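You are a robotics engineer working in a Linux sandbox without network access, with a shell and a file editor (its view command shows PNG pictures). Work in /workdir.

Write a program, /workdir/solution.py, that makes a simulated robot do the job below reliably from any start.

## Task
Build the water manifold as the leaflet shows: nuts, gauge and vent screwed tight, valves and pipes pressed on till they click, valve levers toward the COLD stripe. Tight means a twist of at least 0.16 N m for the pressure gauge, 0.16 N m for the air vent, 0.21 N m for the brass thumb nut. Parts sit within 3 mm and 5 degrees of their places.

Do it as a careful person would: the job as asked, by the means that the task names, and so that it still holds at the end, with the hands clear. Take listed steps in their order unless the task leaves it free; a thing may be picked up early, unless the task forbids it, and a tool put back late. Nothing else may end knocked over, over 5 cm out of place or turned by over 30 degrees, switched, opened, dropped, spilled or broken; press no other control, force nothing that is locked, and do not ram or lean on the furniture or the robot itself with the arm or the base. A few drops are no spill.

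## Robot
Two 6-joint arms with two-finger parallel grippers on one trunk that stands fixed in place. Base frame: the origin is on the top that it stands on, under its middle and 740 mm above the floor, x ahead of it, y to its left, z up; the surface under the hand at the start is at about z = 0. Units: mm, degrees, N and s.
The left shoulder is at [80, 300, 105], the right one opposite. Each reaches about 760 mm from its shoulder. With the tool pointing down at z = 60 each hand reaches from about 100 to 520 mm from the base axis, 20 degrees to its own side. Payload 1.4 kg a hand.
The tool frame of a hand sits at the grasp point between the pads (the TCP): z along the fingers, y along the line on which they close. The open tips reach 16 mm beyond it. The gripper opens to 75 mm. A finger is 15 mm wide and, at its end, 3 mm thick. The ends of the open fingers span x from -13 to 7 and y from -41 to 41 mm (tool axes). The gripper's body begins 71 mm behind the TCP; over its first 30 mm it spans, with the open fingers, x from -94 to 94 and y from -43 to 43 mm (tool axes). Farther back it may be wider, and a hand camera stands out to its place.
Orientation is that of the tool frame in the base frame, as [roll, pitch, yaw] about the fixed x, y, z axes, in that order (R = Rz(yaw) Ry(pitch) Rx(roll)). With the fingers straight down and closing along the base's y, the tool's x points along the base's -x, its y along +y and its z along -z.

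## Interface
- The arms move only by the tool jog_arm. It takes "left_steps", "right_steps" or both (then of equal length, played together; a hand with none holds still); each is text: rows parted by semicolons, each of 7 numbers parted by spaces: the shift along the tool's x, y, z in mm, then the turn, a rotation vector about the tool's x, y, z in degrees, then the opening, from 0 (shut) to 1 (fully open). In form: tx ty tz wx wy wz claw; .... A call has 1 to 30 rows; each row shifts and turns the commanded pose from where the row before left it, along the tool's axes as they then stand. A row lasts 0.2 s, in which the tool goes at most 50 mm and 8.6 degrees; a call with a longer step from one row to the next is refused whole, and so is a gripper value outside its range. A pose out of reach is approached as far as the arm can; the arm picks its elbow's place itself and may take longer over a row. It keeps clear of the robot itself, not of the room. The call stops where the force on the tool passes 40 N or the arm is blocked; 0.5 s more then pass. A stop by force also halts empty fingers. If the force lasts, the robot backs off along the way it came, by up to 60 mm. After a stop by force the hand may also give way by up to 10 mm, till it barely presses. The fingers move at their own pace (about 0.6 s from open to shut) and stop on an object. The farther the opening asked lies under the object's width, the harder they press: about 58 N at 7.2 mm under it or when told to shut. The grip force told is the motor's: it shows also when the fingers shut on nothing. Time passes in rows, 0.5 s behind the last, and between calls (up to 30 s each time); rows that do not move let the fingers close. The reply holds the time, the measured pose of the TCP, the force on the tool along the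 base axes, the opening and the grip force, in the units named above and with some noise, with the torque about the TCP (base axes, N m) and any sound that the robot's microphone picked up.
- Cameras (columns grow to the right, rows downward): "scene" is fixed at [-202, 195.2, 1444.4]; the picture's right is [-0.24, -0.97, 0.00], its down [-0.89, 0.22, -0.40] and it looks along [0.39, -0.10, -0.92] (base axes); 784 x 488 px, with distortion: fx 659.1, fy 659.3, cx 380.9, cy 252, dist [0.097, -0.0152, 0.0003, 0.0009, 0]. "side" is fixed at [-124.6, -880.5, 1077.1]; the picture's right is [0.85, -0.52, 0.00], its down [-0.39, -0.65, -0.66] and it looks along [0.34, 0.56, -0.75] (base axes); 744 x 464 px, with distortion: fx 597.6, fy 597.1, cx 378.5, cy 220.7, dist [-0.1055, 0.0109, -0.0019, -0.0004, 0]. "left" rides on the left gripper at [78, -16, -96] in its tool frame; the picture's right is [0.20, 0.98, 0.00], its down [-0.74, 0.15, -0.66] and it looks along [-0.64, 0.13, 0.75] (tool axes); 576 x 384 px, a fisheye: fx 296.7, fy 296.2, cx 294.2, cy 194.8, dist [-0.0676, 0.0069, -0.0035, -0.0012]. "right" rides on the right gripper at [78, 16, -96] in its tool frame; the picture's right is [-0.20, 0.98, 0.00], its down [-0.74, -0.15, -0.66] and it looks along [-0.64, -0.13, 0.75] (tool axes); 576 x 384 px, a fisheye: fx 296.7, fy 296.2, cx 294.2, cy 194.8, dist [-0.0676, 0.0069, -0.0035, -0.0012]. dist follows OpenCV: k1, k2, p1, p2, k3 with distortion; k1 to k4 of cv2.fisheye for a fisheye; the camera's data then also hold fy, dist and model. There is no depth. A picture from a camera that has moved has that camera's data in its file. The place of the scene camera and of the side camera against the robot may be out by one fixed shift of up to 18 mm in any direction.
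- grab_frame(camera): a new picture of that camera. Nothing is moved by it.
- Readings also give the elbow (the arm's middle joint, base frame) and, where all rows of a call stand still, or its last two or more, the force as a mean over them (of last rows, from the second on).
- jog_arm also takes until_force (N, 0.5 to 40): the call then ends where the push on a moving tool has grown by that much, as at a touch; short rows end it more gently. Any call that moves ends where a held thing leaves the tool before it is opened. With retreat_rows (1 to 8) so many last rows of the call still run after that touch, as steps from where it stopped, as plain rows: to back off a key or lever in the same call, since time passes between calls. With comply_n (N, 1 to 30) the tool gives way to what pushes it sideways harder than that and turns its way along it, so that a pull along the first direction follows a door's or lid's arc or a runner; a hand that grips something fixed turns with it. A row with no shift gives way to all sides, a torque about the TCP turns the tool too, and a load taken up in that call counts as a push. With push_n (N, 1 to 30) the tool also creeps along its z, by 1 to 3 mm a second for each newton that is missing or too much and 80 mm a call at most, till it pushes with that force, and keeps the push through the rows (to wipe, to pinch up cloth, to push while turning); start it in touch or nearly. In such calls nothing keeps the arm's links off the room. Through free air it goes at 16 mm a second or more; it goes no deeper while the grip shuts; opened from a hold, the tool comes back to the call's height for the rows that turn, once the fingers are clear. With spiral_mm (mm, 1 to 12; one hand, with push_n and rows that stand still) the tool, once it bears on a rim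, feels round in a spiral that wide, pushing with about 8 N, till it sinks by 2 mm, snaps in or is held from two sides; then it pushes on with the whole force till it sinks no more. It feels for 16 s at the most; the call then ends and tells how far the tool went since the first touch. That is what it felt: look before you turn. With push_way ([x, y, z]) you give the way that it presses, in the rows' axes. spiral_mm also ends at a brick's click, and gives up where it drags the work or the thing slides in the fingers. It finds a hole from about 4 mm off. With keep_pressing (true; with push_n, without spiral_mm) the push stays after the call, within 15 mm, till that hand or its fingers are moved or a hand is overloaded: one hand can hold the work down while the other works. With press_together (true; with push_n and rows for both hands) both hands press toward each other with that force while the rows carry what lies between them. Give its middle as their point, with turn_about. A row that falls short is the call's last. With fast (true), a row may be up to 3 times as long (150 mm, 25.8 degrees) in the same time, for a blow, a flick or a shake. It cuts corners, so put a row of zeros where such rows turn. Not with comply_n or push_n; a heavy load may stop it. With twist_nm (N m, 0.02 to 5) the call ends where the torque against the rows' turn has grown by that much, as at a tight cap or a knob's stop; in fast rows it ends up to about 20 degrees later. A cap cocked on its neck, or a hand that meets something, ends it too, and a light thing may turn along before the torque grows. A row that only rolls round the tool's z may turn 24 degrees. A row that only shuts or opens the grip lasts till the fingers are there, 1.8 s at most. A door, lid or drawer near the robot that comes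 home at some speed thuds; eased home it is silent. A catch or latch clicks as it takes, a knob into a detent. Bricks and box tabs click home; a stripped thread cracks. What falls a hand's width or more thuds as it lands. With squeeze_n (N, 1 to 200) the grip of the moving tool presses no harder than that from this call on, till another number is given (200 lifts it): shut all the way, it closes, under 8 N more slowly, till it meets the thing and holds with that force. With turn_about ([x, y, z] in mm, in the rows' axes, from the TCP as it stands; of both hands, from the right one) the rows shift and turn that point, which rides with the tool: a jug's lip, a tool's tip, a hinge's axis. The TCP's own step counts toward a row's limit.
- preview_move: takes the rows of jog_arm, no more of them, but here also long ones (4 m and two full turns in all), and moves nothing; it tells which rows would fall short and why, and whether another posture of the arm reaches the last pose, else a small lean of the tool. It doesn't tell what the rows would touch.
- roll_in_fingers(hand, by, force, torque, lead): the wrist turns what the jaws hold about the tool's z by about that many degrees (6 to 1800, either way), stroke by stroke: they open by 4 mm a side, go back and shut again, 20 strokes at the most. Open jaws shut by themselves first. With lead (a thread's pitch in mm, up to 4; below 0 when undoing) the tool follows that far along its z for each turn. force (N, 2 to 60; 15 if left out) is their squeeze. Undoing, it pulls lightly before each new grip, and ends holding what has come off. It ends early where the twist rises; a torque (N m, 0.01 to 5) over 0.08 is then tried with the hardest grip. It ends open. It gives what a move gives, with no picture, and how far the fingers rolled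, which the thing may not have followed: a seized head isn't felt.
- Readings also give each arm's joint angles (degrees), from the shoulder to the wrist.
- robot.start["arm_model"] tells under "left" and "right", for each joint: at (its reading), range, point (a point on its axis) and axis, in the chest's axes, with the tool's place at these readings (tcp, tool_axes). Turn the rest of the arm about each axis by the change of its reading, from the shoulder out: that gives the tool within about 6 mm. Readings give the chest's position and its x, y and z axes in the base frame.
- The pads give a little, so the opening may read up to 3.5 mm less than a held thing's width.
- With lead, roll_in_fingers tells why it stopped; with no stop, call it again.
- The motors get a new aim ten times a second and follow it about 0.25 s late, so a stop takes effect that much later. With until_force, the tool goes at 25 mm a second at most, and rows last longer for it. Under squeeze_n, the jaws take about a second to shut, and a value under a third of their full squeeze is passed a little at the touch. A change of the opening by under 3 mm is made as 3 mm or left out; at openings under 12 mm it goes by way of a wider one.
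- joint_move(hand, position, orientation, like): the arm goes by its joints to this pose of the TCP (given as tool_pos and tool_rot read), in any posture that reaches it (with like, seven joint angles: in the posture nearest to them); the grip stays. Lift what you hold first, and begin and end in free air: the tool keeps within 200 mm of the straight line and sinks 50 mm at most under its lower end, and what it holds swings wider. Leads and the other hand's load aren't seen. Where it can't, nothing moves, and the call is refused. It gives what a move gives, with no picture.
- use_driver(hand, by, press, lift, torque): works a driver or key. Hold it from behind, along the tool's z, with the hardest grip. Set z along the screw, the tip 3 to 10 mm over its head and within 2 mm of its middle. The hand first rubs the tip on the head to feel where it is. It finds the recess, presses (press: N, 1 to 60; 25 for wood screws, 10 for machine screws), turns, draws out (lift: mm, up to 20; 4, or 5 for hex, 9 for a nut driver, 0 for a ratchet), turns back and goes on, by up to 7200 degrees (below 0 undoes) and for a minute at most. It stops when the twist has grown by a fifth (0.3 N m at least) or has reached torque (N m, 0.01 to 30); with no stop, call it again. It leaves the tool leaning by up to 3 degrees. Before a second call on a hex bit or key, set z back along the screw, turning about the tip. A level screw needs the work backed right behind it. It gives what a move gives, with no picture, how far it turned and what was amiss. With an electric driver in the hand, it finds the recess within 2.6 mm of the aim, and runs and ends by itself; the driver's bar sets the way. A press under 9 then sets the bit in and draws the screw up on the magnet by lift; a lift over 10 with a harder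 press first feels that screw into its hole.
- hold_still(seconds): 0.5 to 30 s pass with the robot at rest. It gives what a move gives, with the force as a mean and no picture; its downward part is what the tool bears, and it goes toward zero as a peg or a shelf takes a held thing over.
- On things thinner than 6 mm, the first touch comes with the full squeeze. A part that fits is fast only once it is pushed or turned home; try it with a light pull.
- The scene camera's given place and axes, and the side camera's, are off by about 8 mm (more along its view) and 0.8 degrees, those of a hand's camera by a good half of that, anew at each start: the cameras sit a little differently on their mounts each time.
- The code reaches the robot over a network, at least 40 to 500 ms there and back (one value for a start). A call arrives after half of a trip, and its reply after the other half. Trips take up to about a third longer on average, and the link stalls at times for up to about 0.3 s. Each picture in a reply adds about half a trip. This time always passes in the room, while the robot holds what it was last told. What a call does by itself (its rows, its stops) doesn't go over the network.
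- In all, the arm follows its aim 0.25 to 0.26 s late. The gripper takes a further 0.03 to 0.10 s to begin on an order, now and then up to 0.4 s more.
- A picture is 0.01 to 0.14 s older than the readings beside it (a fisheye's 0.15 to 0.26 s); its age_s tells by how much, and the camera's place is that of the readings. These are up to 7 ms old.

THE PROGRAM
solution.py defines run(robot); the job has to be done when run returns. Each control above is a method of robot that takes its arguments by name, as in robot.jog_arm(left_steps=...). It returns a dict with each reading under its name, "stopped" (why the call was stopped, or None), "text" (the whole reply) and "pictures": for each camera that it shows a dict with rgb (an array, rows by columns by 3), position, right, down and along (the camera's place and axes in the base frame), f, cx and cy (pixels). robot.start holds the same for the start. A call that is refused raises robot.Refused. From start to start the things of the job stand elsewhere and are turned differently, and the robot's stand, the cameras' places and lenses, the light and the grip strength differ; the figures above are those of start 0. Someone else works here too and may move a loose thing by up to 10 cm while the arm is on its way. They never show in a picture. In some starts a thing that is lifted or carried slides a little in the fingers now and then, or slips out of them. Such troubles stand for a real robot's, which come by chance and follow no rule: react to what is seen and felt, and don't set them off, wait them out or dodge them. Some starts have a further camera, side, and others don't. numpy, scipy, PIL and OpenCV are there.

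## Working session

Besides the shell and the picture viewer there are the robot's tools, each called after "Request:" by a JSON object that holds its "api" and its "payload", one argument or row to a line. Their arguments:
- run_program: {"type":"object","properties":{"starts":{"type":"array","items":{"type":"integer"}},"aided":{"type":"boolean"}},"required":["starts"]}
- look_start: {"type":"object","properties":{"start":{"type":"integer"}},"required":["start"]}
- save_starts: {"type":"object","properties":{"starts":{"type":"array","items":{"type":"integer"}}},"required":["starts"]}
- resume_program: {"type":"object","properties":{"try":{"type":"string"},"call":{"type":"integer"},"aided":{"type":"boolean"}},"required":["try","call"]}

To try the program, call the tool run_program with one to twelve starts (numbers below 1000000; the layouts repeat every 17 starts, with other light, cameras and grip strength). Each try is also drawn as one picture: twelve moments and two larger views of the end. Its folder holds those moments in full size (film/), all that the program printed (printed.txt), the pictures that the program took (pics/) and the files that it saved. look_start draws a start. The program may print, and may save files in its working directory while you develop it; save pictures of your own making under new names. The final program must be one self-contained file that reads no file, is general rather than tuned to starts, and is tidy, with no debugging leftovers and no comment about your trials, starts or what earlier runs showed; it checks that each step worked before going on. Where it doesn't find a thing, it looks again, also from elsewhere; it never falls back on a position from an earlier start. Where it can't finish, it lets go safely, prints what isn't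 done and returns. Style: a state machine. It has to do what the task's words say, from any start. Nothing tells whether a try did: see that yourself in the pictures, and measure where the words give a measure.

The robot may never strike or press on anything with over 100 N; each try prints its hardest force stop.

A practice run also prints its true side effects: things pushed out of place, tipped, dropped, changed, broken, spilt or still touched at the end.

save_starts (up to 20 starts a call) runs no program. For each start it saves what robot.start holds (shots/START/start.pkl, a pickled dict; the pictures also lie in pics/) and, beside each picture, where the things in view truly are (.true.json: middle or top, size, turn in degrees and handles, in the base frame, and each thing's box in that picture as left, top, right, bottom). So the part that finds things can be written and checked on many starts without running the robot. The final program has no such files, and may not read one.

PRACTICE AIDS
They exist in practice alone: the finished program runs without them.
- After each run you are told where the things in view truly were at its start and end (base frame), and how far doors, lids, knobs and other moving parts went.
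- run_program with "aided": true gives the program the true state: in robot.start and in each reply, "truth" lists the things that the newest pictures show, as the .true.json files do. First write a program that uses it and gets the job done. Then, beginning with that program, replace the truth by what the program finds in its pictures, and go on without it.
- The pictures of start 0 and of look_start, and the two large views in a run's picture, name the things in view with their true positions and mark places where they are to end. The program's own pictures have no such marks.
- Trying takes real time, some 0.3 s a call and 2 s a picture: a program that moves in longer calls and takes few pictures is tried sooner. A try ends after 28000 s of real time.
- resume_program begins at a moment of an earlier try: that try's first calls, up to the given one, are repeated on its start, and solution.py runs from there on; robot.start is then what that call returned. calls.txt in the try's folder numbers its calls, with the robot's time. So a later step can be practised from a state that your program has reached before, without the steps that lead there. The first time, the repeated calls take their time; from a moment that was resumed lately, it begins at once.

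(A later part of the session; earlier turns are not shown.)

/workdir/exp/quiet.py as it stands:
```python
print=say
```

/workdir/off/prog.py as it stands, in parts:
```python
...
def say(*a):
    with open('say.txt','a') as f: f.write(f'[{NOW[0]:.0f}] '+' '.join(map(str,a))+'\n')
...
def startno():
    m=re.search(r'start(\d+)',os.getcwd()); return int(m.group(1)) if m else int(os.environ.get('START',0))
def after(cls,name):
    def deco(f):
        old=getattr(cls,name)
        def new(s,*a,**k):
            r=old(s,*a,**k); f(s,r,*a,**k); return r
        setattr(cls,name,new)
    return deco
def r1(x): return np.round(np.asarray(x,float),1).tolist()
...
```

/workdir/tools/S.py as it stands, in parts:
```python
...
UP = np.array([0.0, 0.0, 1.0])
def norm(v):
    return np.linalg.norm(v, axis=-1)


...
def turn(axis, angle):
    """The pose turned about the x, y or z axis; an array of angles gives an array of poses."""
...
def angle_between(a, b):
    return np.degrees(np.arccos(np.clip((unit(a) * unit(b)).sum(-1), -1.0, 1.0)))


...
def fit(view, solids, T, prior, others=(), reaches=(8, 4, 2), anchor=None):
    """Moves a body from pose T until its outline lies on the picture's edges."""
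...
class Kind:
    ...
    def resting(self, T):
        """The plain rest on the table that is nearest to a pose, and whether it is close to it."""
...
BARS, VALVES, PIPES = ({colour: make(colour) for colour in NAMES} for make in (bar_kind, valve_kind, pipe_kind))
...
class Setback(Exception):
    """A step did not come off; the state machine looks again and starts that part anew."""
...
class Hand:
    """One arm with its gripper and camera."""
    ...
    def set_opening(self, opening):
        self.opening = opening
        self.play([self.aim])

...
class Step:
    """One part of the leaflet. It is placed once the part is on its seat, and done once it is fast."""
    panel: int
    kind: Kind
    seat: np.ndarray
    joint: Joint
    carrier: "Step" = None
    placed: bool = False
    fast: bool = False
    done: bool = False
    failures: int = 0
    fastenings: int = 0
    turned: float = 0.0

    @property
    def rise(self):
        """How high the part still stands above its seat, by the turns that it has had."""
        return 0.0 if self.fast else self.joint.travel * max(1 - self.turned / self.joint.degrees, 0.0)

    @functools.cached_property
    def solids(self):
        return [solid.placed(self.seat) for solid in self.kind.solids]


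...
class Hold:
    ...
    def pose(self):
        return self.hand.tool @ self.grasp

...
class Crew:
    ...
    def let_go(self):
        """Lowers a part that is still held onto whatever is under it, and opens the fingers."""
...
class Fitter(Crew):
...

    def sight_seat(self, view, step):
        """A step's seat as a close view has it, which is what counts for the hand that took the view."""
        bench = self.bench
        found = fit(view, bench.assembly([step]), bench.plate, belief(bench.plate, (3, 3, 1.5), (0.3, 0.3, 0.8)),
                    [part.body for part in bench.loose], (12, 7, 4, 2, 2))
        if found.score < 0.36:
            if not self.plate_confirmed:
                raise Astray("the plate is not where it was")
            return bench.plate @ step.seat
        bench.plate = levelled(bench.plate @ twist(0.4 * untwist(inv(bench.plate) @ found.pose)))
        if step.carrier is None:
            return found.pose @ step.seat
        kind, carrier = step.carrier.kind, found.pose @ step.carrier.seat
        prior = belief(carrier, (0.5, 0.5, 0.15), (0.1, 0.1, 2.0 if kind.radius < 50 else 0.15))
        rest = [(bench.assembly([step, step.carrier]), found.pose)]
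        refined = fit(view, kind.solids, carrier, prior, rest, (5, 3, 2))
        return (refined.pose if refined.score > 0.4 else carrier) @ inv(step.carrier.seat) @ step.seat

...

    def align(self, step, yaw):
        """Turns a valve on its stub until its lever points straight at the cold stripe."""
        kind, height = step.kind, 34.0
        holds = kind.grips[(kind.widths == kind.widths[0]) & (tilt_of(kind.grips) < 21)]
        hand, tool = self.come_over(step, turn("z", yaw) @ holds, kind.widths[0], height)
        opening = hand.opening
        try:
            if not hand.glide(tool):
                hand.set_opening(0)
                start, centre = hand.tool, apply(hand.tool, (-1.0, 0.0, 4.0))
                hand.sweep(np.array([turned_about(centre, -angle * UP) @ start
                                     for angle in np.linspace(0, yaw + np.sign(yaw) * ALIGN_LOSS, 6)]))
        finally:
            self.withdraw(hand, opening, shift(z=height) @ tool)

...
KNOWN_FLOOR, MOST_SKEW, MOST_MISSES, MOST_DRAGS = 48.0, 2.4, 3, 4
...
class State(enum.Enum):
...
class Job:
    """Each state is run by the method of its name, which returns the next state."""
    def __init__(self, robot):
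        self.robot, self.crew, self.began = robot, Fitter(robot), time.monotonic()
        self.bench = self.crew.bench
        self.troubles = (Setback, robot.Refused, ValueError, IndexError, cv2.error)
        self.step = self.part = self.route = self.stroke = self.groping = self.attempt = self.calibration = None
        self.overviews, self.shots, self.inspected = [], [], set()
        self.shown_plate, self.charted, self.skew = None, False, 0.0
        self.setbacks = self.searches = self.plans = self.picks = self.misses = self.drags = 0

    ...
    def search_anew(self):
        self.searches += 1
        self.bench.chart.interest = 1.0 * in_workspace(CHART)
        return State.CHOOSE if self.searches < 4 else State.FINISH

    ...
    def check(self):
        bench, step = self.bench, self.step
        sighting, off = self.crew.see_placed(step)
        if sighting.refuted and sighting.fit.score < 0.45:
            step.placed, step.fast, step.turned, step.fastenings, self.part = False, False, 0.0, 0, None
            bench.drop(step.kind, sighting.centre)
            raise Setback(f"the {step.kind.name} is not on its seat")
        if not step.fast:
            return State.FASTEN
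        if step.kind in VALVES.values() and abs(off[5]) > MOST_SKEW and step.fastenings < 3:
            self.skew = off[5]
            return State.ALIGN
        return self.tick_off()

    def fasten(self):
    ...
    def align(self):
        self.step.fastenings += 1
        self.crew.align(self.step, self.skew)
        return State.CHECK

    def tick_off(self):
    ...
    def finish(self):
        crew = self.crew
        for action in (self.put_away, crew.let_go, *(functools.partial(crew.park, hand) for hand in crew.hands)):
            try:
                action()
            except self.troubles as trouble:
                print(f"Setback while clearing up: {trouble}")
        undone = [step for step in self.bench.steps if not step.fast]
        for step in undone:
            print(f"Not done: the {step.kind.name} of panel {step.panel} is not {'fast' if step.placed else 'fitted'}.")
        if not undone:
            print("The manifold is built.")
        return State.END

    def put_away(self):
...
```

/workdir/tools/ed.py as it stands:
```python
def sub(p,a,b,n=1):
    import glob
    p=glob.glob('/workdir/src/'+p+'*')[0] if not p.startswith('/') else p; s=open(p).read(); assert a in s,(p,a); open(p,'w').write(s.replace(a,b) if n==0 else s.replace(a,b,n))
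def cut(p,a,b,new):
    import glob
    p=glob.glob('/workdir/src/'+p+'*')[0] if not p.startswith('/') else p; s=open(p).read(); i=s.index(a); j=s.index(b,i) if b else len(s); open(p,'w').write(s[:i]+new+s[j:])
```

```bash
cd /workdir; for f in runs/01[5689]_start*/say.txt; do grep -H '##' $f; done | sed 's/runs\///; s/\/say.txt:/ /' | grep -v "^015" | awk '{$1=$1};1' | cut -c1-130; cat src/06_hand.py | sed -n 1,215p
```

```text
016_start85 [277] ## Setback the clamp is not made out
016_start85 [550] ## Setback the fingers did not get hold of the nut
016_start85 [1181] ## Setback the left arm did not get there: stopped in row 4 (left hand): the held thing left the tool; the comm
016_start86 [207] ## Setback the clamp is not made out
016_start86 [221] ## Setback the fingers did not get hold of the clamp
016_start86 [242] ## Setback the fingers did not get hold of the clamp
016_start86 [247] ## Setback the clamp is not made out
016_start86 [258] ## Setback the clamp is not made out
016_start86 [260] ## Setback the clamp is not made out
016_start86 [391] ## Setback the clamp is not made out
016_start86 [415] ## Setback the fingers did not get hold of the clamp
016_start86 [522] ## Setback the nut does not go onto its seat
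016_start87 [179] ## Setback there is no way to grip the red bar
016_start87 [185] ## Setback there is no way to grip the red bar
016_start87 [188] ## Setback there is no way to grip the red bar
016_start87 [366] ## Setback the clamp does not go onto its seat
016_start87 [391] ## Setback the clamp does not go onto its seat
016_start87 [1029] ## Setback the vent does not go onto its seat
016_start87 [1061] ## Setback the vent does not go onto its seat
016_start87 [1094] ## Setback the vent does not go onto its seat
016_start87 [1154] ## Setback the vent does not go onto its seat
016_start87 [1193] ## Setback the vent does not go onto its seat
016_start87 [1197] ## Setback the right arm did not get there: it fell short
016_start87 [1212] ## Setback the right hand does not come to rest where it should
016_start87 [1277] ## Setback the vent does not go onto its seat
016_start87 [1309] ## Setback the vent does not go onto its seat
016_start87 [1348] ## Setback the vent does not go onto its seat
016_start87 [1416] ## Setback the vent does not go onto its seat
016_start87 [1448] ## Setback the vent does not go onto its seat
016_start87 [1480] ## Setback the vent does not go onto its seat
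016_start87 [1538] ## Setback the vent does not go onto its seat
016_start87 [1570] ## Setback the vent does not go onto its seat
016_start87 [1602] ## Setback the vent does not go onto its seat
016_start87 [1619] ## Setback the vent gets no nearer to its seat
016_start88 [435] ## Setback the right hand met something
016_start88 [464] ## Setback the right hand met something
016_start88 [501] ## Setback the right hand met something
016_start88 [1570] ## Setback the right hand does not come to rest where it should
016_start88 [1656] ## Setback the fingers did not get hold of the red valve
016_start88 [1671] ## Setback the fingers did not get hold of the red valve
016_start88 [1806] ## Setback there is no way to grip the red valve
016_start88 [1817] ## Setback there is no way to grip the red valve
016_start88 [1820] ## Setback there is no way to grip the red valve
016_start88 [1823] ## Setback there is no way to grip the red valve
016_start88 [1826] ## Setback there is no way to grip the red valve
016_start88 [1847] ## Setback there is no way to grip the red valve
016_start88 [1858] ## Setback there is no way to grip the red valve
016_start88 [1868] ## Setback there is no way to grip the red valve
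016_start88 [1900] ## Setback there is no way to grip the red valve
016_start88 [1909] ## Setback there is no way to grip the red valve
016_start88 [1919] ## Setback there is no way to grip the red valve
016_start88 [2003] ## Setback there is no way to grip the red valve
016_start88 [2014] ## Setback there is no way to grip the red valve
016_start88 [2024] ## Setback there is no way to grip the red valve
016_start88 [2072] ## Setback there is no way to grip the red valve
016_start88 [2083] ## Setback there is no way to grip the red valve
016_start88 [2093] ## Setback there is no way to grip the red valve
016_start89 [184] ## Setback the fingers did not get hold of the blue bar
016_start89 [202] ## Setback the fingers did not get hold of the blue bar
016_start89 [266] ## Setback the fingers did not get hold of the clamp
016_start89 [296] ## Setback the fingers did not get hold of the clamp
016_start89 [366] ## Setback the fingers did not get hold of the clamp
016_start89 [387] ## Setback the fingers did not get hold of the clamp
016_start89 [404] ## Setback the fingers did not get hold of the clamp
016_start89 [608] ## Setback the nut is not between the fingers
016_start90 [843] ## Setback the right arm did not get there: stopped in row 18 (right hand): the held thing left the tool; the co
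016_start90 [1359] ## Setback the right arm did not get there: stopped in row 4 (right hand): the held thing left the tool; the co
016_start90 [1387] ## Setback the left arm did not get there: it is out of reach
016_start90 [1388] ## Setback the left arm would meet the robot
016_start90 [1482] ## Setback the fingers did not get hold of the blue valve
016_start90 [1594] ## Setback the fingers did not get hold of the blue valve
016_start92 [195] ## Setback the clamp is not made out
016_start93 [223] ## Setback the blue bar does not go onto its seat
016_start93 [323] ## Setback the clamp is not made out
016_start93 [812] ## Setback the right hand does not come to rest where it should
016_start94 [817] ## Setback the fingers did not get hold of the gauge
016_start94 [822] ## Setback the gauge is not made out
016_start94 [1226] ## Setback the right arm would meet the robot
016_start94 [1240] ## Setback the right arm would meet the robot
016_start94 [1442] ## Setback the right arm would meet the robot
016_start94 [1456] ## Setback the right arm would meet the robot
016_start94 [1471] ## Setback the right arm would meet the robot
016_start94 [1486] ## Setback the right arm would meet the robot
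016_start95 [1492] ## Setback the right arm would meet the robot
016_start95 [1858] ## Setback the right arm does not reach
016_start95 [1861] ## Setback the right arm does not reach
016_start96 [1735] ## Setback the left arm did not get there: stopped in row 5 (left hand): the held thing left the tool; the comm
018_start101 [188] ## Setback there is no way to grip the blue bar
018_start101 [193] ## Setback there is no way to grip the blue bar
018_start101 [197] ## Setback there is no way to grip the blue bar
018_start101 [200] ## Setback there is no way to grip the blue bar
018_start101 [205] ## Setback there is no way to grip the blue bar
018_start101 [208] ## Setback there is no way to grip the blue bar
018_start101 [212] ## Setback there is no way to grip the blue bar
018_start101 [215] ## Setback there is no way to grip the blue bar
018_start101 [219] ## Setback there is no way to grip the blue bar
018_start101 [222] ## Setback there is no way to grip the blue bar
018_start101 [226] ## Setback there is no way to grip the blue bar
018_start101 [230] ## Setback there is no way to grip the blue bar
018_start101 [234] ## Setback there is no way to grip the blue bar
018_start101 [238] ## Setback there is no way to grip the blue bar
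018_start101 [242] ## Setback there is no way to grip the blue bar
018_start101 [245] ## Setback there is no way to grip the blue bar
018_start101 [249] ## Setback there is no way to grip the blue bar
018_start104 [315] ## Setback the clamp is not made out
018_start106 [228] ## Setback the fingers did not get hold of the clamp
018_start106 [243] ## Setback the fingers did not get hold of the clamp
018_start120 [277] ## Setback the clamp does not go onto its seat
018_start120 [301] ## Setback the clamp does not go onto its seat
018_start120 [326] ## Setback the clamp does not go onto its seat
018_start126 [1042] ## Setback the right arm has no free way
018_start126 [1194] ## Setback the right arm has no free way
018_start128 [1069] ## Setback the right arm would meet the robot
018_start128 [1198] ## Setback the fingers did not get hold of the red valve
018_start128 [1415] ## Setback the left hand met something
018_start156 [681] ## Setback the left arm did not get there: stopped in row 20 (left hand): the held thing left the tool; the com
018_start156 [1805] ## Setback the fingers did not get hold of the blue valve
018_start97 [328] ## Setback the fingers did not get hold of the clamp
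018_start98 [273] ## Setback the clamp does not go onto its seat
018_start99 [352] ## Setback there is no way to grip the clamp
018_start99 [363] ## Setback there is no way to grip the clamp
018_start99 [375] ## Setback the clamp is not made out
018_start99 [379] ## Setback the clamp is not made out
018_start99 [391] ## Setback there is no way to grip the clamp
018_start99 [1498] ## Setback the right arm would meet the robot
018_start99 [1510] ## Setback the blue valve is not made out
019_start205 [219] ## Setback the left arm did not get there: stopped in row 11 (left hand): the held thing left the tool; the com
019_start205 [357] ## Setback the fingers did not get hold of the clamp
019_start205 [368] ## Setback there is no way to grip the clamp
019_start205 [386] ## Setback the clamp is not made out
019_start205 [388] ## Setback the clamp is not made out
019_start205 [413] ## Setback the fingers did not get hold of the clamp
019_start207 [1618] ## Setback the right arm did not get there: stopped in row 6 (right hand): the held thing left the tool; the c
019_start207 [1747] ## Setback the fingers did not get hold of the red valve
019_start207 [1829] ## Setback the right arm did not get there: stopped in row 14 (right hand): the held thing left the tool; the 
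019_start207 [1964] ## Setback the red valve is not made out
019_start207 [1975] ## Setback the red valve is not made out
019_start207 [1988] ## Setback the red valve is not made out
019_start207 [2261] ## Setback the red valve is not made out
019_start207 [2272] ## Setback the red valve is not made out
019_start207 [2284] ## Setback the red valve is not made out
019_start209 [877] ## Setback the right arm did not get there: stopped in row 11 (right hand): the held thing left the tool; the c
019_start209 [1346] ## Setback the left arm did not get there: it is out of reach
019_start209 [1352] ## Setback the left arm did not get there: it is out of reach
019_start210 [357] ## Setback the fingers did not get hold of the clamp
019_start210 [1350] ## Setback the red valve does not come up
019_start210 [1488] ## Setback the red valve does not go onto its seat
019_start210 [1522] ## Setback the left hand does not come to rest where it should
019_start210 [1559] ## Setback the red valve does not go onto its seat
019_start210 [1730] ## Setback the blue valve does not come up
019_start210 [2229] ## Setback the blue pipe does not go onto its seat
019_start212 [244] ## Setback the clamp does not go onto its seat
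019_start212 [339] ## Setback the left arm would meet the robot
019_start212 [339] ## Setback the left arm would meet the robot
019_start212 [529] ## Setback the left arm did not get there: stopped in row 11 (left hand): the arm was blocked (arm near the rob
019_start212 [529] ## Setback the left arm would meet the robot
019_start212 [529] ## Setback the left arm would meet the robot
019_start212 [529] ## Setback the left arm would meet the robot
019_start213 [1195] ## Setback the right arm would meet the robot
019_start213 [1220] ## Setback the right hand does not come to rest where it should
019_start213 [1229] ## Setback the right hand does not come to rest where it should
019_start214 [1576] ## Setback the right arm would meet the robot
019_start215 [1398] ## Setback the right arm did not get there: stopped in row 8 (right hand): the held thing left the tool; the c
019_start215 [1470] ## Setback the red valve is upside down
019_start215 [2133] ## Setback the blue pipe does not go onto its seat
019_start218 [348] ## Setback the clamp does not go onto its seat
019_start218 [374] ## Setback the clamp does not go onto its seat
019_start218 [405] ## Setback the clamp does not go onto its seat
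019_start218 [1537] ## Setback the right arm did not get there: stopped in row 28 (right hand): the arm was blocked (arm near the 
019_start218 [1548] ## Setback the blue valve is not made out
019_start220 [342] ## Setback the fingers did not get hold of the clamp
019_start220 [408] ## Setback the fingers did not get hold of the clamp
019_start220 [1344] ## Setback the red valve does not go onto its seat
019_start220 [1378] ## Setback the red valve does not go onto its seat
019_start220 [1426] ## Setback the red valve does not come up
019_start220 [1450] ## Setback the right arm did not get there: stopped in row 6 (right hand): the held thing left the tool; the c
019_start220 [1524] ## Setback the red valve is upside down


# ------------------------------------------------------------------------------------- hands

FULL_OPENING = 75
FRICTION_LEAD = np.array([0.25, 0.49, 0.52, 0.38, 0.36, 0.39])
DOWNWARD = np.array([1.0, 1.0, 1.0, -1.0, 1.0, 1.0])
STIFFNESS = np.radians([80.0, 80.0, 80.0, 10.0, 10.0, 10.0])
MOST_DROOP = np.array([0.8, 1.4, 1.8, 1.8, 1.2, 1.0])
RUN_UP = np.array([6.0, 4.0, 2.7, 1.3, 0.5, 0.0])


class Setback(Exception):
    """A step did not come off; the state machine looks again and starts that part anew."""


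class Astray(Setback):
    """The plate is not where it was."""


class Hand:
    """One arm with its gripper and camera."""

    def __init__(self, robot, name):
        self.robot, self.name, self.side = robot, name, SIDE[name]
        self.arm, self.opening, self.slack = Arm(self.side), FULL_OPENING, 0.0
        self.reply, self.rested, self.clicks, self.calibrated = robot.start, True, 0, False
        self.aim, self.adrift = self.read_pose(), False
        self.q = inverse(self.side, self.aim)
        self.carry(0.0, np.zeros(3))
        picture = robot.start["pictures"][name]
        self.mount, self.tone = inv(self.aim) @ given_pose(picture), wood_tone([picture["rgb"]])
        self.lens = View(picture, self.mount, self.tone)
        self.blind = self.lens.mask([(gripper_solids(FULL_OPENING), np.eye(4))], 6).astype(np.uint8)

    def reading(self, what):
        return self.reply[f"{self.name}_{what}"]

    def read_pose(self):
        T = shift(*self.reading("tool_pos"))
        T[:3, :3] = Rotation.from_euler("xyz", self.reading("tool_rot"), degrees=True).as_matrix()
        return T

    @property
    def tool(self):
        return self.arm.tool(self.q, self.slack)

    @property
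    def width(self):
        return float(self.reading("grip_width"))

    def carry(self, weight, centre):
        """Allows from now on for a weight that hangs at a point of the tool."""
        self.weight, self.centre, self.droop, self.strain = weight, centre, np.zeros(6), np.zeros(6)

    def strain_for(self, q, force, point):
        """How far the soft joints' aims must lie beyond them to exert a force at a point of the tool."""
        return jacobian(self.side, q + self.arm.zeros, point)[:, :3] @ force / STIFFNESS

    def allowance(self, q):
        return self.droop + self.strain_for(q, UP * self.weight, self.centre)

    def note(self, reply):
        self.reply = reply
        q = inverse(self.side, self.read_pose())
        moved, self.q = q - self.q, q
        self.slack = float(np.clip(self.slack - moved[0] / Arm.PLAY[0], -1, 1))
        heard = reply["text"].partition("heard:")[2].partition("\n")[0]
        self.clicks += "snap" in heard or "click" in heard

    def rows(self, poses):
        """The text that takes the commanded pose through these read poses."""
        steps = [np.r_[untwist(inv(A) @ B), self.opening / FULL_OPENING]
                 for A, B in itertools.pairwise([self.aim, *poses])]
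        return "; ".join(" ".join(f"{value:.4f}" for value in step) for step in steps)

    def play(self, poses, rest=False, **options):
        """Runs through read poses, and tells why that stopped early, if it did."""
        poses, self.rested = np.array([*poses, *[poses[-1]] * 2 * rest]), False
        for some in (poses[first:first + 30] for first in range(0, len(poses), 30)):
            steps = {f"{self.name}_steps": self.rows(some)}
            try:
                if self.huddled(some) and "fall short" in self.robot.preview_move(**steps)["text"]:
                    self.arm.wariness += 4
                    raise Setback(f"the {self.name} arm would meet the robot")
                reply = self.robot.jog_arm(**steps, **options)
            except self.robot.Refused as refusal:
                raise Setback(f"a move of the {self.name} arm was refused") from refusal
            self.aim = some[-1]
            self.note(reply)
            if reply["stopped"]:
                self.aim, self.strain, self.adrift = self.read_pose(), np.zeros(6), True
                return reply["stopped"]
            if "out of reach" in reply["text"]:
                self.anchor()
                return "it is out of reach"
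        self.rested = rest
        return None

    def huddled(self, poses):
        """Whether the tool moves close to the robot's own body."""
        places = poses[:, :3, 3]
        near = min(norm(places - shoulder(self.side)).min(), norm(places[:, :2] - MAST).min() + 50) < 230
        return near and max(gap(self.aim, poses[-1])) > 3

    def anchor(self):
        """Makes sure of the commanded pose again, which the robot has changed on its own."""
        self.aim, self.strain, self.adrift = self.read_pose(), np.zeros(6), True
        with contextlib.suppress(self.robot.Refused):
            self.note(self.robot.joint_move(hand=self.name, position=self.reading("tool_pos"),
                                            orientation=self.reading("tool_rot"), like=self.reading("joint angles")))
            self.adrift = False

    def set_opening(self, opening):
        self.opening = opening
        self.play([self.aim])

    def paced(self, q, speeds):
        """Read poses along a close-set joint path, one a row, at speeds in mm a row."""
        T = forward(self.side, q)
        step = inv(T[:-1]) @ T[1:]
        turns = np.degrees(Rotation.from_matrix(step[:, :3, :3]).magnitude())
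        along = np.r_[0, np.cumsum(np.maximum(norm(step[:, :3, 3]), 4.6 * turns) + 1e-6)]
        limits = np.broadcast_to(speeds, len(q)).astype(float)
        limits[[0, -1]] = 10.0
        speeds = np.sqrt((limits ** 2 + 36 * np.abs(along[:, None] - along)).min(1))
        rows = np.r_[0, np.cumsum(np.diff(along) / speeds[1:])]
        marks = np.linspace(0, rows[-1], int(rows[-1]) + 2)[1:]
        return list(forward(self.side, np.stack([np.interp(marks, rows, joint) for joint in q.T], 1)))

    def follow(self, waypoints, roomy, speed=80.0):
        """Moves along a joint path, at that speed where the given test finds room and slowly elsewhere."""
        goal = waypoints[-1]
        way = np.sign(goal - next((q for q in waypoints[::-1] if travel_cost(q, goal) > 1), goal))
        q = close_set([inverse(self.side, self.aim), *waypoints[1:-1],
                       goal + way * FRICTION_LEAD + self.allowance(goal)])
        self.strain = np.zeros(6)
        stopped = self.play(self.paced(q, np.where(roomy(q), speed, 24.0)), rest=True, fast=True)
        distance, angle = gap(forward(self.side, self.q), forward(self.side, goal))
        if not stopped and (self.adrift or distance > 20 or angle > 6):
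            self.anchor()
        if stopped or distance > 20 or angle > 6:
            raise Setback(f"the {self.name} arm did not get there: {stopped or 'it fell short'}")

    def joints_for(self, goal, slack):
        wanted = self.arm.exact(goal, slack)
        if self.arm.room(wanted) < 0:
            raise Setback(f"the {self.name} arm does not reach")
        return wanted

    def steer(self, aims, **options):
        """Runs through joint aims, one a row, with rows put in between where they lie too far apart."""
        aims = np.clip(aims, LIMITS[:, 0] + 0.3, LIMITS[:, 1] - 0.3)
        rows, before = [], inverse(self.side, self.aim)
        for q in aims:
            distance, angle = gap(forward(self.side, before), forward(self.side, q))
            count = int(max(distance / 42, angle / 8.2) / (2.5 if options.get("fast") else 1)) + 1
            rows += list(np.linspace(before, q, count + 1)[1:])
            before = q
        return self.play(list(forward(self.side, np.array(rows))), **options)

    def glide(self, goal, mm=8.0, **options):
        """Takes the tool straight to a world pose, so many mm a row, and tells why it stopped early."""
        wanted = self.joints_for(goal, self.slack)
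        change, held = wanted - self.q, inverse(self.side, self.aim) - self.strain
        lead, still = np.sign(change) * FRICTION_LEAD + self.allowance(wanted), self.q + self.allowance(wanted)
        moving, self.strain = np.abs(change) > 0.25, np.zeros(6)
        held = np.clip(held, still - FRICTION_LEAD, still + FRICTION_LEAD)
        start, end = (forward(self.side, np.where(moving, q + lead, held)) for q in (self.q, wanted))
        move = untwist(inv(start) @ end)
        count = int(max(norm(move[:3]) / mm, norm(move[3:]) / 4)) + 1
        poses = np.array([start @ twist(move * k / count) for k in range(1, count + 1)])
        return self.steer(inverse(self.side, poses), **options)

    def exert(self, forces, point, **options):
        """Bears on what the tool touches with these forces, one a row, without turning."""
        base = inverse(self.side, self.aim) - self.strain
        strains = np.array([self.strain_for(self.q, force, point) for force in forces])
        self.strain = strains[-1]
        return self.steer(base + strains, **options)

    def relax(self):
        """Lets the joints' aims come to where the joints are, so that nothing springs on opening."""
        self.strain = np.zeros(6)
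        self.steer(np.linspace(inverse(self.side, self.aim), self.q, 3)[1:])

    def sweep(self, tools, push=0.0, **options):
        """Lets the fingers come to their opening, then runs through world poses, pushing down."""
        q = np.array([self.joints_for(T, 0.0) for T in tools])
        aims = q + np.sign(np.gradient(q, axis=0)) * FRICTION_LEAD + self.droop
        aims += [self.strain_for(posture, -UP * push, np.zeros(3)) for posture in q]
        self.strain = np.zeros(6)
        return self.steer([inverse(self.side, self.aim), *aims[1:], q[-1] + self.droop], **options)

    def settle(self, goal, within):
        """Comes to a pose with a slow run-up of all joints, which friction upsets least."""
        wanted = self.joints_for(goal, -1.0)
        for _ in range(2):
            path = wanted + self.allowance(wanted) + DOWNWARD * FRICTION_LEAD * (1 - RUN_UP[:, None])
            path = np.clip(path, LIMITS[:, 0] + 0.3, LIMITS[:, 1] - 0.3)
            lead_in = self.paced(close_set([inverse(self.side, self.aim), path[0]]), 30.0)
            if self.play(lead_in + list(forward(self.side, path))):
                raise Setback(f"the {self.name} hand met something")
            miss = self.tool[:3, 3] - goal[:3, 3]
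            if norm(miss * [1, 1, 0.4]) < within:
                return
            learnt = np.array([0.3, 0.6, 0.6, 0.6, 0.4, 0.4]) * (wanted - self.q)
            self.droop = np.clip(self.droop + learnt, -MOST_DROOP, MOST_DROOP)
        if norm(miss[:2]) > 5:
            self.droop = np.zeros(6)
            self.anchor()
            raise Setback(f"the {self.name} hand does not come to rest where it should")

    def picture(self):
        if not self.rested:
```

```bash
cd /workdir; cat > /tmp/e1.py <<'EOF'
from ed import *
sub('08','''    turned: float = 0.0

    @property
    def rise(self):''','''    turned: float = 0.0
    skew: float = 0.0

    @property
    def flaw(self):
        """What the part has still to become, if anything."""
        return "fitted" if not self.placed else "fast" if not self.fast else "straight" * int(abs(self.skew) > 5)

    @property
    def rise(self):''')
sub('12','''        self.shown_plate, self.charted, self.skew = None, False, 0.0
''','''        self.shown_plate, self.charted = None, False
''')
sub('12','''        if step.kind in VALVES.values() and abs(off[5]) > MOST_SKEW and step.fastenings < 3:
            self.skew = off[5]
            return State.ALIGN
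        return self.tick_off()
''','''        step.skew = off[5] * (step.kind in VALVES.values())
        if abs(step.skew) > MOST_SKEW + 1.5 * (step.fastenings > 2) and step.fastenings < 7:
            return State.ALIGN
        return self.tick_off()
''')
sub('12','self.crew.align(self.step, self.skew)','self.crew.align(self.step)')
sub('11','''    def align(self, step, yaw):''','''    def align(self, step):''')
sub('11','''        kind, height = step.kind, 34.0
''','''        kind, yaw, height = step.kind, step.skew, 34.0
''')
sub('12','''        undone = [step for step in self.bench.steps if not step.fast]
        for step in undone:
            print(f"Not done: the {step.kind.name} of panel {step.panel} is not {'fast' if step.placed else 'fitted'}.")
''','''        undone = [step for step in self.bench.steps if step.flaw]
        for step in undone:
            print(f"Not done: the {step.kind.name} of panel {step.panel} is not {step.flaw}.")
''')
sub('12','self.searches < 4 else','self.searches < 7 else')
EOF
PYTHONPATH=tools python /tmp/e1.py
cat > exp/drop.py <<'EOF'

MOST_ROBOT_SECONDS=float(os.environ.get('LIMIT',1200))
RNG=np.random.default_rng(startno()); LEFT={}; KEEP=set(); CUT=[False]; YAW={}
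def programme(B):
    S=B.steps; v=startno()%4
    order=[[(8,2,1),(11,2,1),(9,2,1),(12,2,1),(10,2,1)],
           [(6,2,0),(7,2,0),(11,2,1),(8,2,1),(12,2,1)],
           [(2,2,0),(4,2,0),(9,2,1),(12,2,1),(8,2,1)],
           [(12,1,1),(18,2,1),(10,2,1),(11,2,1),(8,2,1)]][v]
    for s in S[2:]: s.panel=99
    for k,(i,n,keep) in enumerate(order):
        S[i].panel=3+k; LEFT[S[i]]=n
        if keep: KEEP.add(S[i])
        if S[i].kind in VALVES.values(): YAW[S[i]]=RNG.choice([20,-30,8,-14,42,-21,0,30])
_choose=Job.choose
def choose(s):
    if not LEFT: programme(s.bench)
    if all(x.done for x in s.bench.steps if x.panel<99): return State.FINISH
    return _choose(s)
Job.choose=choose
_play=Hand.play
def play(s,poses,rest=False,**o):
    if CUT[0] and o.get('fast') and s is JOB[0].crew.hold.hand:
        CUT[0]=False; k=max(1,int(len(poses)*RNG.uniform(0.35,0.9)))
        _play(s,poses[:k],**o); h=JOB[0].crew.hold
        s.opening=min(75,h.width+14); _play(s,poses[k:k+2] or [s.aim],**o); say('   DROP',h.part.kind.name,r1(h.pose[:3,3])); s.set_opening(0)
        raise Setback('dropped on purpose')
    return _play(s,poses,rest,**o)
Hand.play=play
_enter=Job.enter
def enter(s):
    st=s.step
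    if LEFT.get(st,0)>0:
        LEFT[st]-=1; CUT[0]=True; s.setbacks=0
    elif st in LEFT and st not in KEEP:
        s.misses=MOST_MISSES; s.put_away(); s.crew.let_go(); st.done=True; s.part=None; s.setbacks=s.searches=s.picks=s.drags=0
        return State.CHOOSE
    if YAW.get(st):
        old=s.crew.sight_seat; s.crew.sight_seat=lambda v,x: old(v,x)@turn('z',YAW[st]); say('   yaw error',YAW[st])
    try: return _enter(s)
    finally:
        CUT[0]=False; s.crew.__dict__.pop('sight_seat',None)
Job.enter=enter
def truth_near(kind,c):
    ts=[t for t in TRUTH[0] or [] if kind.name.split()[-1] in t['name']]
    if not ts: return None
    t=min(ts,key=lambda t:norm(c-t['centre'])); return t['name'],r1(np.array(t['centre'])-c),t['yaw'],t['tilt']
@after(Bench,'admit')
def _(s,r,sg,doubted):
    if r and JOB[0].crew.floor<=KNOWN_FLOOR: say(f'   #{PICS[0]} admit',sg.kind.name,r1(sg.centre),f'q{sg.quality:.2f} fit {sg.fit.score:.2f} share {sg.share:.2f} tilt',round(angle_between(sg.pose[:3,2],UP)),'rest',bool(sg.kind.resting(sg.pose)[1]),'truth',truth_near(sg.kind,sg.centre))
EOF
sed -n 1,200p tools/world.py; cat off/0.out off/9.out
```

```text
"offline stand-in for the sim: python world.py START [troubles]"
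import pickle,numpy as np,json,sys,importlib.util,os,time,cv2,shutil
N=int(sys.argv[1]); os.environ['START']=str(N); TROUBLE=len(sys.argv)>2 and sys.argv[2]=='t'
D=f'/workdir/off/{N}'; shutil.rmtree(D,ignore_errors=True); os.makedirs(D); shutil.copy(os.environ.get('PROG','/workdir/solution.py'),D+'/solution.py'); os.chdir(D)
spec=importlib.util.spec_from_file_location('sol',D+'/solution.py'); S=importlib.util.module_from_spec(spec); sys.modules['sol']=S; spec.loader.exec_module(S)
from sol import *
rng=np.random.default_rng(N)
RGB=np.array([[121,97,70],[135,122,106],[30,26,22],[135,44,36],[46,64,118],[125,86,28],[100,47,20],[190,176,158],[70,64,58]],np.float32)
def report(*a): S.say('   WORLD',*a)
class Thing:
    def __init__(s,kind,pose,hole=None): s.kind,s.pose,s.hole,s.step,s.turned,s.snapped,s.torque=kind,pose,hole,None,0.,False,0.; s.snap=rng.uniform(14,30)
    @property
    def rise(s):
        j=s.step.joint
        return 0. if j.way=='lay' else j.travel/(j.degrees/360)*max(s.turns-s.turned/360,0) if j.way=='screw' else 0. if s.snapped else 2.*(s.pose[2,2]>0)
def tpose(t,z=0): return shift(*t['centre'][:2],z)@turn('z',t['yaw'])
LEAF={0:(574,265,574,-164,710,700,570),1:(574,316,574,-116,740,720,620),2:(574,235,574,-185,690,710,560),3:(511,-50,544,-464,350,670,220),4:(580,316,580,-116,750,700,620),5:(562,355,562,-65,760,700,630),6:(548,235,548,-188,740,700,600),7:(548,121,548,-308,560,700,420),8:(559,220,586,-206,660,700,540),9:(559,397,559,-32,760,690,630),10:(556,355,556,-80,800,700,670),11:(562,295,562,-125,745,690,620),12:(574,205,574,-224,650,700,510),13:(574,205,574,-236,650,700,510),14:(502,49,574,-380,570,700,420),15:(556,241,580,-176,700,700,560),16:(580,208,580,-218,670,700,520)}
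class R:
    class Refused(Exception): pass
    def __init__(s,n):
        s.start=pickle.load(open(f'/workdir/shots/{n}/start.pkl','rb')); truth=json.load(open(f'/workdir/shots/{n}/pics/000_scene.true.json'))['things']
        s.r=dict(s.start); s.t=0; s.things=[]; s.steps=leaflet(); s.seen=set(); s.cpu=time.process_time(); s.fixed=[]; s.calls=0
        for t in truth:
            m=t['name']; c=RED if 'red' in m.split() else BLUE; z=max(t['foot_top_z'][0],0)
            if 'backplate' in m: s.plate=tpose(t)
            elif 'pipe' in m: s.rack=tpose(t)@shift(55,-24); s.things+=[Thing(PIPES[c],s.rack@shift(x,y,8),1) for c,x,y in RACK_HOLES]
            elif 'manifold bar' in m: s.things.append(Thing(BARS[c],tpose(t)@shift(-9.2)))
            elif 'clamp' in m:
                T=turn('y',t['tilt']) if t['tilt']>30 else turn('x',t['tilt']); T=shift(*t['centre'])@turn('z',t['yaw'])@T@shift(z=-6); s.things.append(Thing(CLAMP,T))
                if z>5 and not any('nut' in u['name'] and norm(np.subtract(u['centre'],t['centre']))<45 for u in truth): s.fixed.append(([box((-60,60),(-90,90),(0,z),WOOD)],tpose(t)))
            elif 'nut' in m: s.things.append(Thing(NUT,tpose(t)))
            elif 'gauge' in m: s.things.append(Thing(GAUGE,tpose(t,z)@GAUGE.rests[2*(t['tilt']>90)]))
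            elif 'vent' in m: s.things.append(Thing(VENT,shift(*t['centre'])@turn('z',t['yaw']+90)@turn('y',t['tilt'])@shift(z=-27.5)))
            elif 'valve' in m: s.things.append(Thing(VALVES[c],tpose(t)@shift(-6)@turn('z',90)@VALVES[c].rests[1]))
        pts=np.vstack([apply(t.pose,t.kind.hull) for t in s.things]+[apply(s.plate,PLATE.hull),apply(s.rack,RACK_WOOD[0].points)])
        x0,y0,x1,y1,s.yw,cx,cy=LEAF[n]
        s.fixed+=[([Solid([(x+k*187+d,y,k*300) for k in (0,1) for x,y in ((x0,y0),(x1,y1)) for d in (0,8+(1-k)*180)],7),drum(100,(0,115),BLUE,shift(cx,cy))],np.eye(4)),(RACK_WOOD,s.rack),(PLATE.solids,s.plate)]
        s.H={}
        for h,side in SIDE.items():
            T=shift(*s.r[h+'_tool_pos']); T[:3,:3]=Rotation.from_euler('xyz',s.r[h+'_tool_rot'],degrees=True).as_matrix(); p=s.start['pictures'][h]
            H=s.H[h]=type('H',(),{})(); H.side,H.aim,H.q,H.w,H.squeeze,H.slack,H.held,H.name=side,T,inverse(side,T),75.,58.,0.,None,h; H.qa=H.q
            H.arm=Arm(side,Arm.USUAL+Arm.SPREAD*rng.normal(0,.9,12)); H.mount=inv(T)@given_pose(p); H.true_mount=H.mount@twist(rng.normal(0,1,6)*[2,2,2,.2,.2,.2]); H.cmd=75.
        s.rays={}; s.pics0={k:dict(v) for k,v in s.start['pictures'].items()}
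        s.start=dict(s.start,pictures={k:s.grab_frame(k)['pictures'][k] for k in ('scene','left','right')})
    def bodies(s): return s.fixed+[(t.kind.solids,t.pose) for t in s.things]
    def tool(s,H,q=None): return H.arm.tool(H.q if q is None else q,H.slack)
    def grab_frame(s,camera):
        c0=time.process_time(); p=dict(s.pics0[camera]); H=s.H.get(camera); pose=s.tool(H)@H.true_mount if H else shift(5,-8,6)@given_pose(p)
        if camera not in s.rays:
            v=View(p,np.eye(4),np.array([.2,-.28,4.6])); uv=np.moveaxis(np.indices(p['rgb'].shape[:2])[::-1],0,-1); s.rays[camera]=v,v.rays(uv.astype(float)).astype(np.float32),v.inside(uv,-1)
        v,rays,ins=s.rays[camera]; eye=pose[:3,3]; d=rays@pose[:3,:3].T.astype(np.float32); depth=-eye[2]/np.minimum(d[...,2],-1e-4); P=eye+d*depth[...,None]
        im=RGB[np.where((P[...,0]>800)|(P[...,0]<-120)|(P[...,1]>s.yw)|(P[...,1]<s.yw-1600),8,0)]
        bodies=s.bodies()+[(STAND,np.eye(4))]
        for G in s.H.values():
            bodies.append((gripper_solids(round(G.w)),s.tool(G))); bodies+=arm_bodies(G.side,G.q)[:2 if G is H else 6]
        for solids,T in bodies:
            seen=inv(pose)@T; o=inv(seen)[:3,3]
            for so in solids:
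                X=apply(seen,np.vstack(so.pieces)); X=X[X[:,2]>.05*norm(X)]
                if not len(X): continue
                uv=v.pixel(X); (a,b),(c,e)=np.maximum(uv.min(0)-6,0).astype(int),np.maximum(uv.max(0)+7,0).astype(int); r=rays[b:e,a:c]
                if not r.size: continue
                slope=r@(so.planes[:,:3]@seen[:3,:3].T).T.astype(np.float32); slope[slope==0]=1e-9; t=-(so.planes[:,:3]@o+so.planes[:,3]).astype(np.float32)/slope; en=np.where(slope>0,-1e9,t); k=en.argmax(-1); en=en.max(-1)
                hit=(en<np.where(slope>0,t,1e9).min(-1))&(en>0)&(en<depth[b:e,a:c]); depth[b:e,a:c][hit]=en[hit]
                im[b:e,a:c][hit]=RGB[so.colour]*(.88+.12*(so.planes[:,:3]@T[2,:3])[k[hit]])[:,None]
        im=cv2.GaussianBlur(im*ins[...,None],(0,0),.8)+rng.standard_normal(im.shape,np.float32)*2; p['rgb']=im.clip(0,255).astype(np.uint8)
        if H: G=forward(H.side,H.q)@H.mount; p.update(position=G[:3,3],right=G[:3,0],down=G[:3,1],along=G[:3,2])
        s.t+=.4; s.cpu+=time.process_time()-c0; return dict(pictures={camera:p})
    def seat_for(s,th,pose):
        for st in s.steps:
            if st.kind is th.kind and not any(o.step is st for o in s.things if o is not th):
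                seat=s.plate@st.seat; rel=inv(seat)@pose@th.kind.likenesses; rel=rel[rel[:,2,2]>.97]
                if not len(rel): continue
                L={'b':128,'c':0}.get(th.kind.name.split()[-1][0],0); e=norm(apply(rel,[(L,0,0),(-L,0,0)])[...,:2]-[(L,0),(-L,0)]).max(1)+1e-4*np.abs(heading(rel[:,:3,0])); k=e.argmin()
                if L: e[k]=max(np.abs(apply(rel[k],[(L,0,0),(-L,0,0)])[:,1]).max(),abs(rel[k,0,3])*.7)
                if e[k]<12: return st,e[k],rel[k],th.kind.likenesses[k] if len(rel)==len(th.kind.likenesses) else None
        return None
    def move(s,H,qa):
        H.m=0; th=H.held; fr=FRICTION_LEAD*(1+rng.normal(0,.06,6)); q0=H.q; heard=[]
        J=jacobian(H.side,q0+H.arm.zeros,apply(H.grasp,th.kind.middle) if th else FINGERTIP)
        def at(f,m=0): a=qa+(J[:,2]*(f-(th.kind.weight if th else 0))+J[:,5]*m)/STIFFNESS; return np.clip(q0,a-fr,a+fr)
        def solve(g,lo,hi):
            for _ in range(14): mid=(lo+hi)/2; lo,hi=(mid,hi) if g(mid)<0 else (lo,mid)
            return hi
        f=m=0.; floor=None; top=None; T0=s.tool(H)
        if th:
            if th.step is None:
                near=s.seat_for(th,T0@H.grasp)
                if near:
                    st,e,rel,_=near; nxt=s.seat_for(th,s.tool(H,at(0))@H.grasp)
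                    if nxt and nxt[2][2,3]<st.joint.entry-2.5 and rel[2,3]>st.joint.entry-3 and min(e,nxt[1])<st.joint.play+.2:
                        th.step=st; th.turns=st.joint.degrees/360+rng.uniform(-.1,.1); th.turned=0.; report('in',th.kind.name,round(e,1))
                        if th.kind in VALVES.values() and abs(heading(rel[:3,0]))>4: report('YAW',heading(rel[:3,0]))
                    elif rel[2,3]>st.joint.entry-6: floor=st.seat[2,3]+st.joint.entry-2.5
            feet=lambda q: apply(s.tool(H,q)@H.grasp,[(0,0,0),th.kind.middle*UP*2])[:,2].min()
            if th.step:
                floor=th.step.seat[2,3]+th.rise-2+6*(th.kind in VALVES.values() and th.pose[2,2]>0 and not th.snapped)
                if th.turned>100 or th.snapped: top=floor+3.5
                if th.step.joint.way=='screw':
                    ang=lambda q: th.turned+wrap(heading(T0[:3,1])-heading(s.tool(H,q)[:3,1])); tq=lambda q: max(ang(q)-th.turns*360,0)*.03
                    if tq(at(0))>0 and ang(at(0))>th.turned-.01:
                        c=(s.plate@th.step.seat)[:3,3]; ah=np.subtract(*H.arm.solve(np.array([turned_about(c,-UP)@T0,T0]))); drive=lambda d: STIFFNESS*ah@(qa-q0-ah*d-np.sign(ah)*fr); cap=H.squeeze*H.w*.27e-3
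                        res=lambda d: min(max(th.turned+d-th.turns*360,0)*.03,cap); d=solve(lambda d:res(d)-drive(d),0,30) if drive(0)>res(0) else 0
                        H.m=res(d) if drive(0)>res(0) else max(drive(0),0); th.torque=max(th.torque,H.m); th.turned=min(th.turned+d,th.turns*360+th.torque/.03); H.q=q0+ah*d; H.f=0; th.pose=s.tool(H)@H.grasp; return heard
                    else: th.turned=max(ang(at(0)),0)
            elif floor is None: floor=-1.5+(8 if th.hole else 0); feet=lambda q: apply(s.tool(H,q)@H.grasp,th.kind.hull)[:,2].min()
        elif H.w<5:
            tip=apply(T0,FINGERTIP); feet=lambda q: apply(s.tool(H,q),FINGERTIP)[2]
            th2=next((o for o in s.things if o.step and norm(o.pose[:2,3]-tip[:2])<9 and abs(tip[2]-o.pose[2,3]-o.kind.top)<12),None)
            if th2: floor=th2.pose[2,3]+th2.kind.top
        if floor is not None and feet(at(0,m))<floor: f=solve(lambda f:feet(at(f,m))-floor,0,120)
        if top is not None and feet(at(0,m))>top: f=solve(lambda f:feet(at(f,m))-top,-120,0)
        o=th or (H.w<5 and floor is not None and th2)
        if o and o.step and o.step.joint.way=='press' and not o.snapped and f>o.snap and o.pose[2,2]>0: o.snapped=True; heard.append('snap'); o.pose=shift(z=-2)@o.pose
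        q=at(f,m); H.slack=float(np.clip(H.slack-(q[0]-q0[0])/Arm.PLAY[0],-1,1)); H.q=q; H.f=f
        if th:
            th.pose=s.tool(H)@H.grasp
            if th.step and not th.snapped and th.turned<100 and feet(q)>th.step.seat[2,3]+th.step.joint.entry+1: th.step=None
            if th.hole and th.pose[2,3]>40: th.hole=None
        for k in np.linspace(0,1,int(travel_cost(q0,q)/12)+2)[1:]: s.collide(H,q0+(q-q0)*k)
        return heard
    def collide(s,H,q):
        T=s.tool(H,q); groups=[('fingers',apply(T,finger_points(round(H.w)))),('body',apply(T,BODY_POINTS))]
        if H.held and not H.held.step and not H.held.hole and not s.seat_for(H.held,T@H.grasp): groups.append(('load',apply(T@H.grasp,H.held.kind.hull)))
        for what,P in groups:
            if P[:,2].min()<-2.5-2*(what=='load'): s.once(what,'table',P[:,2].min())
            if P[:,1].max()>s.yw+30: s.once(what,'wall',0)
            for name,solids,B,rad in [('fixed%d'%k,*b,400) for k,b in enumerate(s.fixed)]+[(t.kind.name,t.kind.solids,t.pose,t.kind.radius*2) for t in s.things if t is not H.held]:
                if rad<400 and norm(P[0]-B[:3,3])>rad+200: continue
                X=apply(inv(B),P)
                for so in solids:
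                    Y=X[norm(X-so.middle)<so.radius]
                    if len(Y):
                        d=-(Y@so.planes[:,:3].T+so.planes[:,3]).max(1).min()
                        if d>1.5: s.once(what,name,d)
    def once(s,a,b,d):
        if (a,b,int(s.t/15)) not in s.seen: s.seen.add((a,b,int(s.t/15))); report('HIT',a,b,round(d,1),S.caller()[:-2])
    def grip(s,H,cmd):
        T=s.tool(H)
        if H.held and cmd>H.w+1: s.drop(H)
        if not H.held and cmd<H.w:
            for th in s.things:
                X=apply(inv(T)@th.pose,th.kind.skin.points if th.kind.radius<100 else grid(np.arange(-100,100,4.),(-12.4,12.4),(3,9,15,21,27))); X=X[(X[:,2]<16)&(X[:,2]>-25)&(X[:,0]<8)&(X[:,0]>-8-.7*(14-X[:,2]))&(np.abs(X[:,1])<H.w/2+3)]
                if len(X)>3 and np.ptp(X[:,1])>max(cmd,6):
                    w=np.ptp(X[:,1]); mid=(X[:,1].max()+X[:,1].min())/2; H.held,H.w=th,w-1; H.grasp=shift(y=-mid)@inv(T)@th.pose
                    if abs(mid)>3.5: report('off-centre grip',th.kind.name,round(mid,1))
                    return
        if not H.held: H.w=cmd
    def drop(s,H):
        th,H.held=H.held,None
        if th.step:
            seat=s.plate@th.step.seat; rel=inv(seat)@th.pose@th.kind.likenesses; rel=rel[rel[:,2,2].argsort()[::-1][:max(1,(rel[:,2,2]>.5).sum())]]; yaw=heading(rel[:,:3,0]); up=th.pose[2,2]>0; th.pose=seat@shift(z=th.rise)@turn('z',yaw[np.abs(yaw).argmin()]*(th.kind.radius<50))@(np.eye(4) if up else th.kind.over); return
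        if th.hole: return
        low=apply(th.pose,th.kind.hull)[:,2].min(); T=th.pose
        if th.kind.round and abs(T[2,2])<.97: T=T@turn('z',heading(T[2,:2])+180)
        poses,rests=T@th.kind.likenesses,np.array(th.kind.rests[:th.kind.plain_rests]); le=angle_between(poses[:,None,2,:3],rests[:,2,:3])
        if th.kind is CLAMP: le[:,1]+=20
        i,j=np.unravel_index(le.argmin(),le.shape); c=apply(poses[i],th.kind.middle); T=turned_about(c,swing(poses[i,:3,:3]@rests[j,2,:3],UP))@T; th.pose=on_table(th.kind.solids,T)
        if low>6:
            report('FELL',th.kind.name,round(low)); 
            for _ in range(300):
                T=shift(*rng.normal(0,50+_/3,2))@th.pose; P=apply(T,th.kind.hull)
                if grown(height_map([b for b in s.bodies() if b[1] is not th.pose]),5)[cells(P[:,:2])].max()<1: th.pose=T; break
            report('landed',apply(th.pose,th.kind.middle).round())
    def selfhit(s,H,q):
        F=link_frames(H.side,q); X=apply(inv(F[1])@F[6],np.vstack([BODY_POINTS,finger_points(round(H.w))])); X[:,2]-=X[:,2].clip(0,264); return (norm(X)<np.r_[BODY_BERTHS,np.full(len(X)-len(BODY_BERTHS),44)]-3).any()
    def preview_move(s,**k):
        (key,text),=k.items(); H=s.H[key[:-6]]; T=H.aim; s.t+=.2; bad=False
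        for x in np.array([r.split() for r in text.split(';')],float): T=T@twist(x[:6]); q=inverse(H.side,T); bad|=bool(margin(q)<-.3 or s.selfhit(H,q))
        return dict(text='would fall short' if bad else 'every row is in reach')
    def joint_move(s,hand,position,orientation,like):
        H=s.H[hand]; H.aim=shift(*position); H.aim[:3,:3]=Rotation.from_euler('xyz',orientation,degrees=True).as_matrix()
        return s.jog_arm(**{hand+'_steps':f'0 0 0 0 0 0 {H.cmd/75}'})
    def jog_arm(s,fast=False,squeeze_n=None,twist_nm=None,**k):
        c0=time.process_time(); s.t+=c0-s.cpu; heard=[]; stopped=None; far=False; s.calls+=1
        (key,text),=k.items(); H=s.H[key[:-6]]; rows=np.array([r.split() for r in text.split(';')],float); m=3 if fast else 1
        assert len(rows)<=30 and np.isfinite(rows).all()
        if (norm(rows[:,:3])>50*m).any() or (norm(rows[:,3:6])>8.6*m).any() or rows[:,6].max()>1: report('REFUSED',norm(rows[:,:3]).max(),norm(rows[:,3:6]).max()); raise s.Refused('long step')
        if squeeze_n: H.squeeze=min(squeeze_n,58)
        for x in rows:
            if abs(x[6]*75-H.cmd)>.5: H.cmd=x[6]*75; s.grip(H,H.cmd); s.t+=.6*(not x[:6].any() or np.abs(x[:6]).max()<.01)
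            H.aim=H.aim@twist(x[:6]); qa=inverse(H.side,H.aim)
            if margin(qa)<-.3: s.once('aim','unreachable',margin(qa)); qa=np.clip(np.where(np.isnan(qa),H.qa,qa),*LIMITS.T)
            if qa[3]>91-H.arm.offsets[3]-.1*qa[1]: s.once('J4','blocked',qa[3]-(91-H.arm.offsets[3]-.1*qa[1])); qa[3]=91-H.arm.offsets[3]-.1*qa[1]
            if s.selfhit(H,qa): s.once('self','body',0); far=True; H.aim=forward(H.side,H.qa); break
            for u in (.5,1): heard+=s.move(H,H.qa+(qa-H.qa)*u)
            H.qa=qa; s.t+=.2
            if twist_nm and (H.m>twist_nm+.03 or rng.random()<.003):
                stopped='the twist'
                for G in s.H.values(): G.aim,G.qa=forward(G.side,G.q),G.q
                break
            if H.f>40: stopped='force'; H.aim,H.qa=forward(H.side,H.q),H.q; break
            if TROUBLE and H.held and not H.held.step and fast and rng.random()<.012:
                if rng.random()<.35: s.drop(H); H.w=0; stopped='the held thing left the tool'; H.aim,H.qa=forward(H.side,H.q),H.q; break
                x=rng.normal(0,1,6)*[2,0,2,0,5,0]; H.grasp=twist(x)@H.grasp; report('SLID',x)
        if TROUBLE and fast and not H.held and rng.random()<.05:
            th=min((t for t in s.things if not t.step and not t.hole),key=lambda t:norm(t.pose[:2,3]-s.tool(H)[:2,3]),default=None)
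            for _ in range(30 if th else 0):
                T=shift(*unit(rng.normal(0,1,2))*rng.uniform(50,100))@th.pose; P=apply(T,th.kind.hull)
                if in_workspace(P).all() and grown(height_map([b for b in s.bodies() if b[1] is not th.pose]+[(gripper_solids(75),s.tool(H))]*int(s.tool(H)[2,3]<70)),8)[cells(P[:,:2])].max()<1: th.pose=T; report('MOVED',th.kind.name,apply(th.pose,th.kind.middle).round()); break
```

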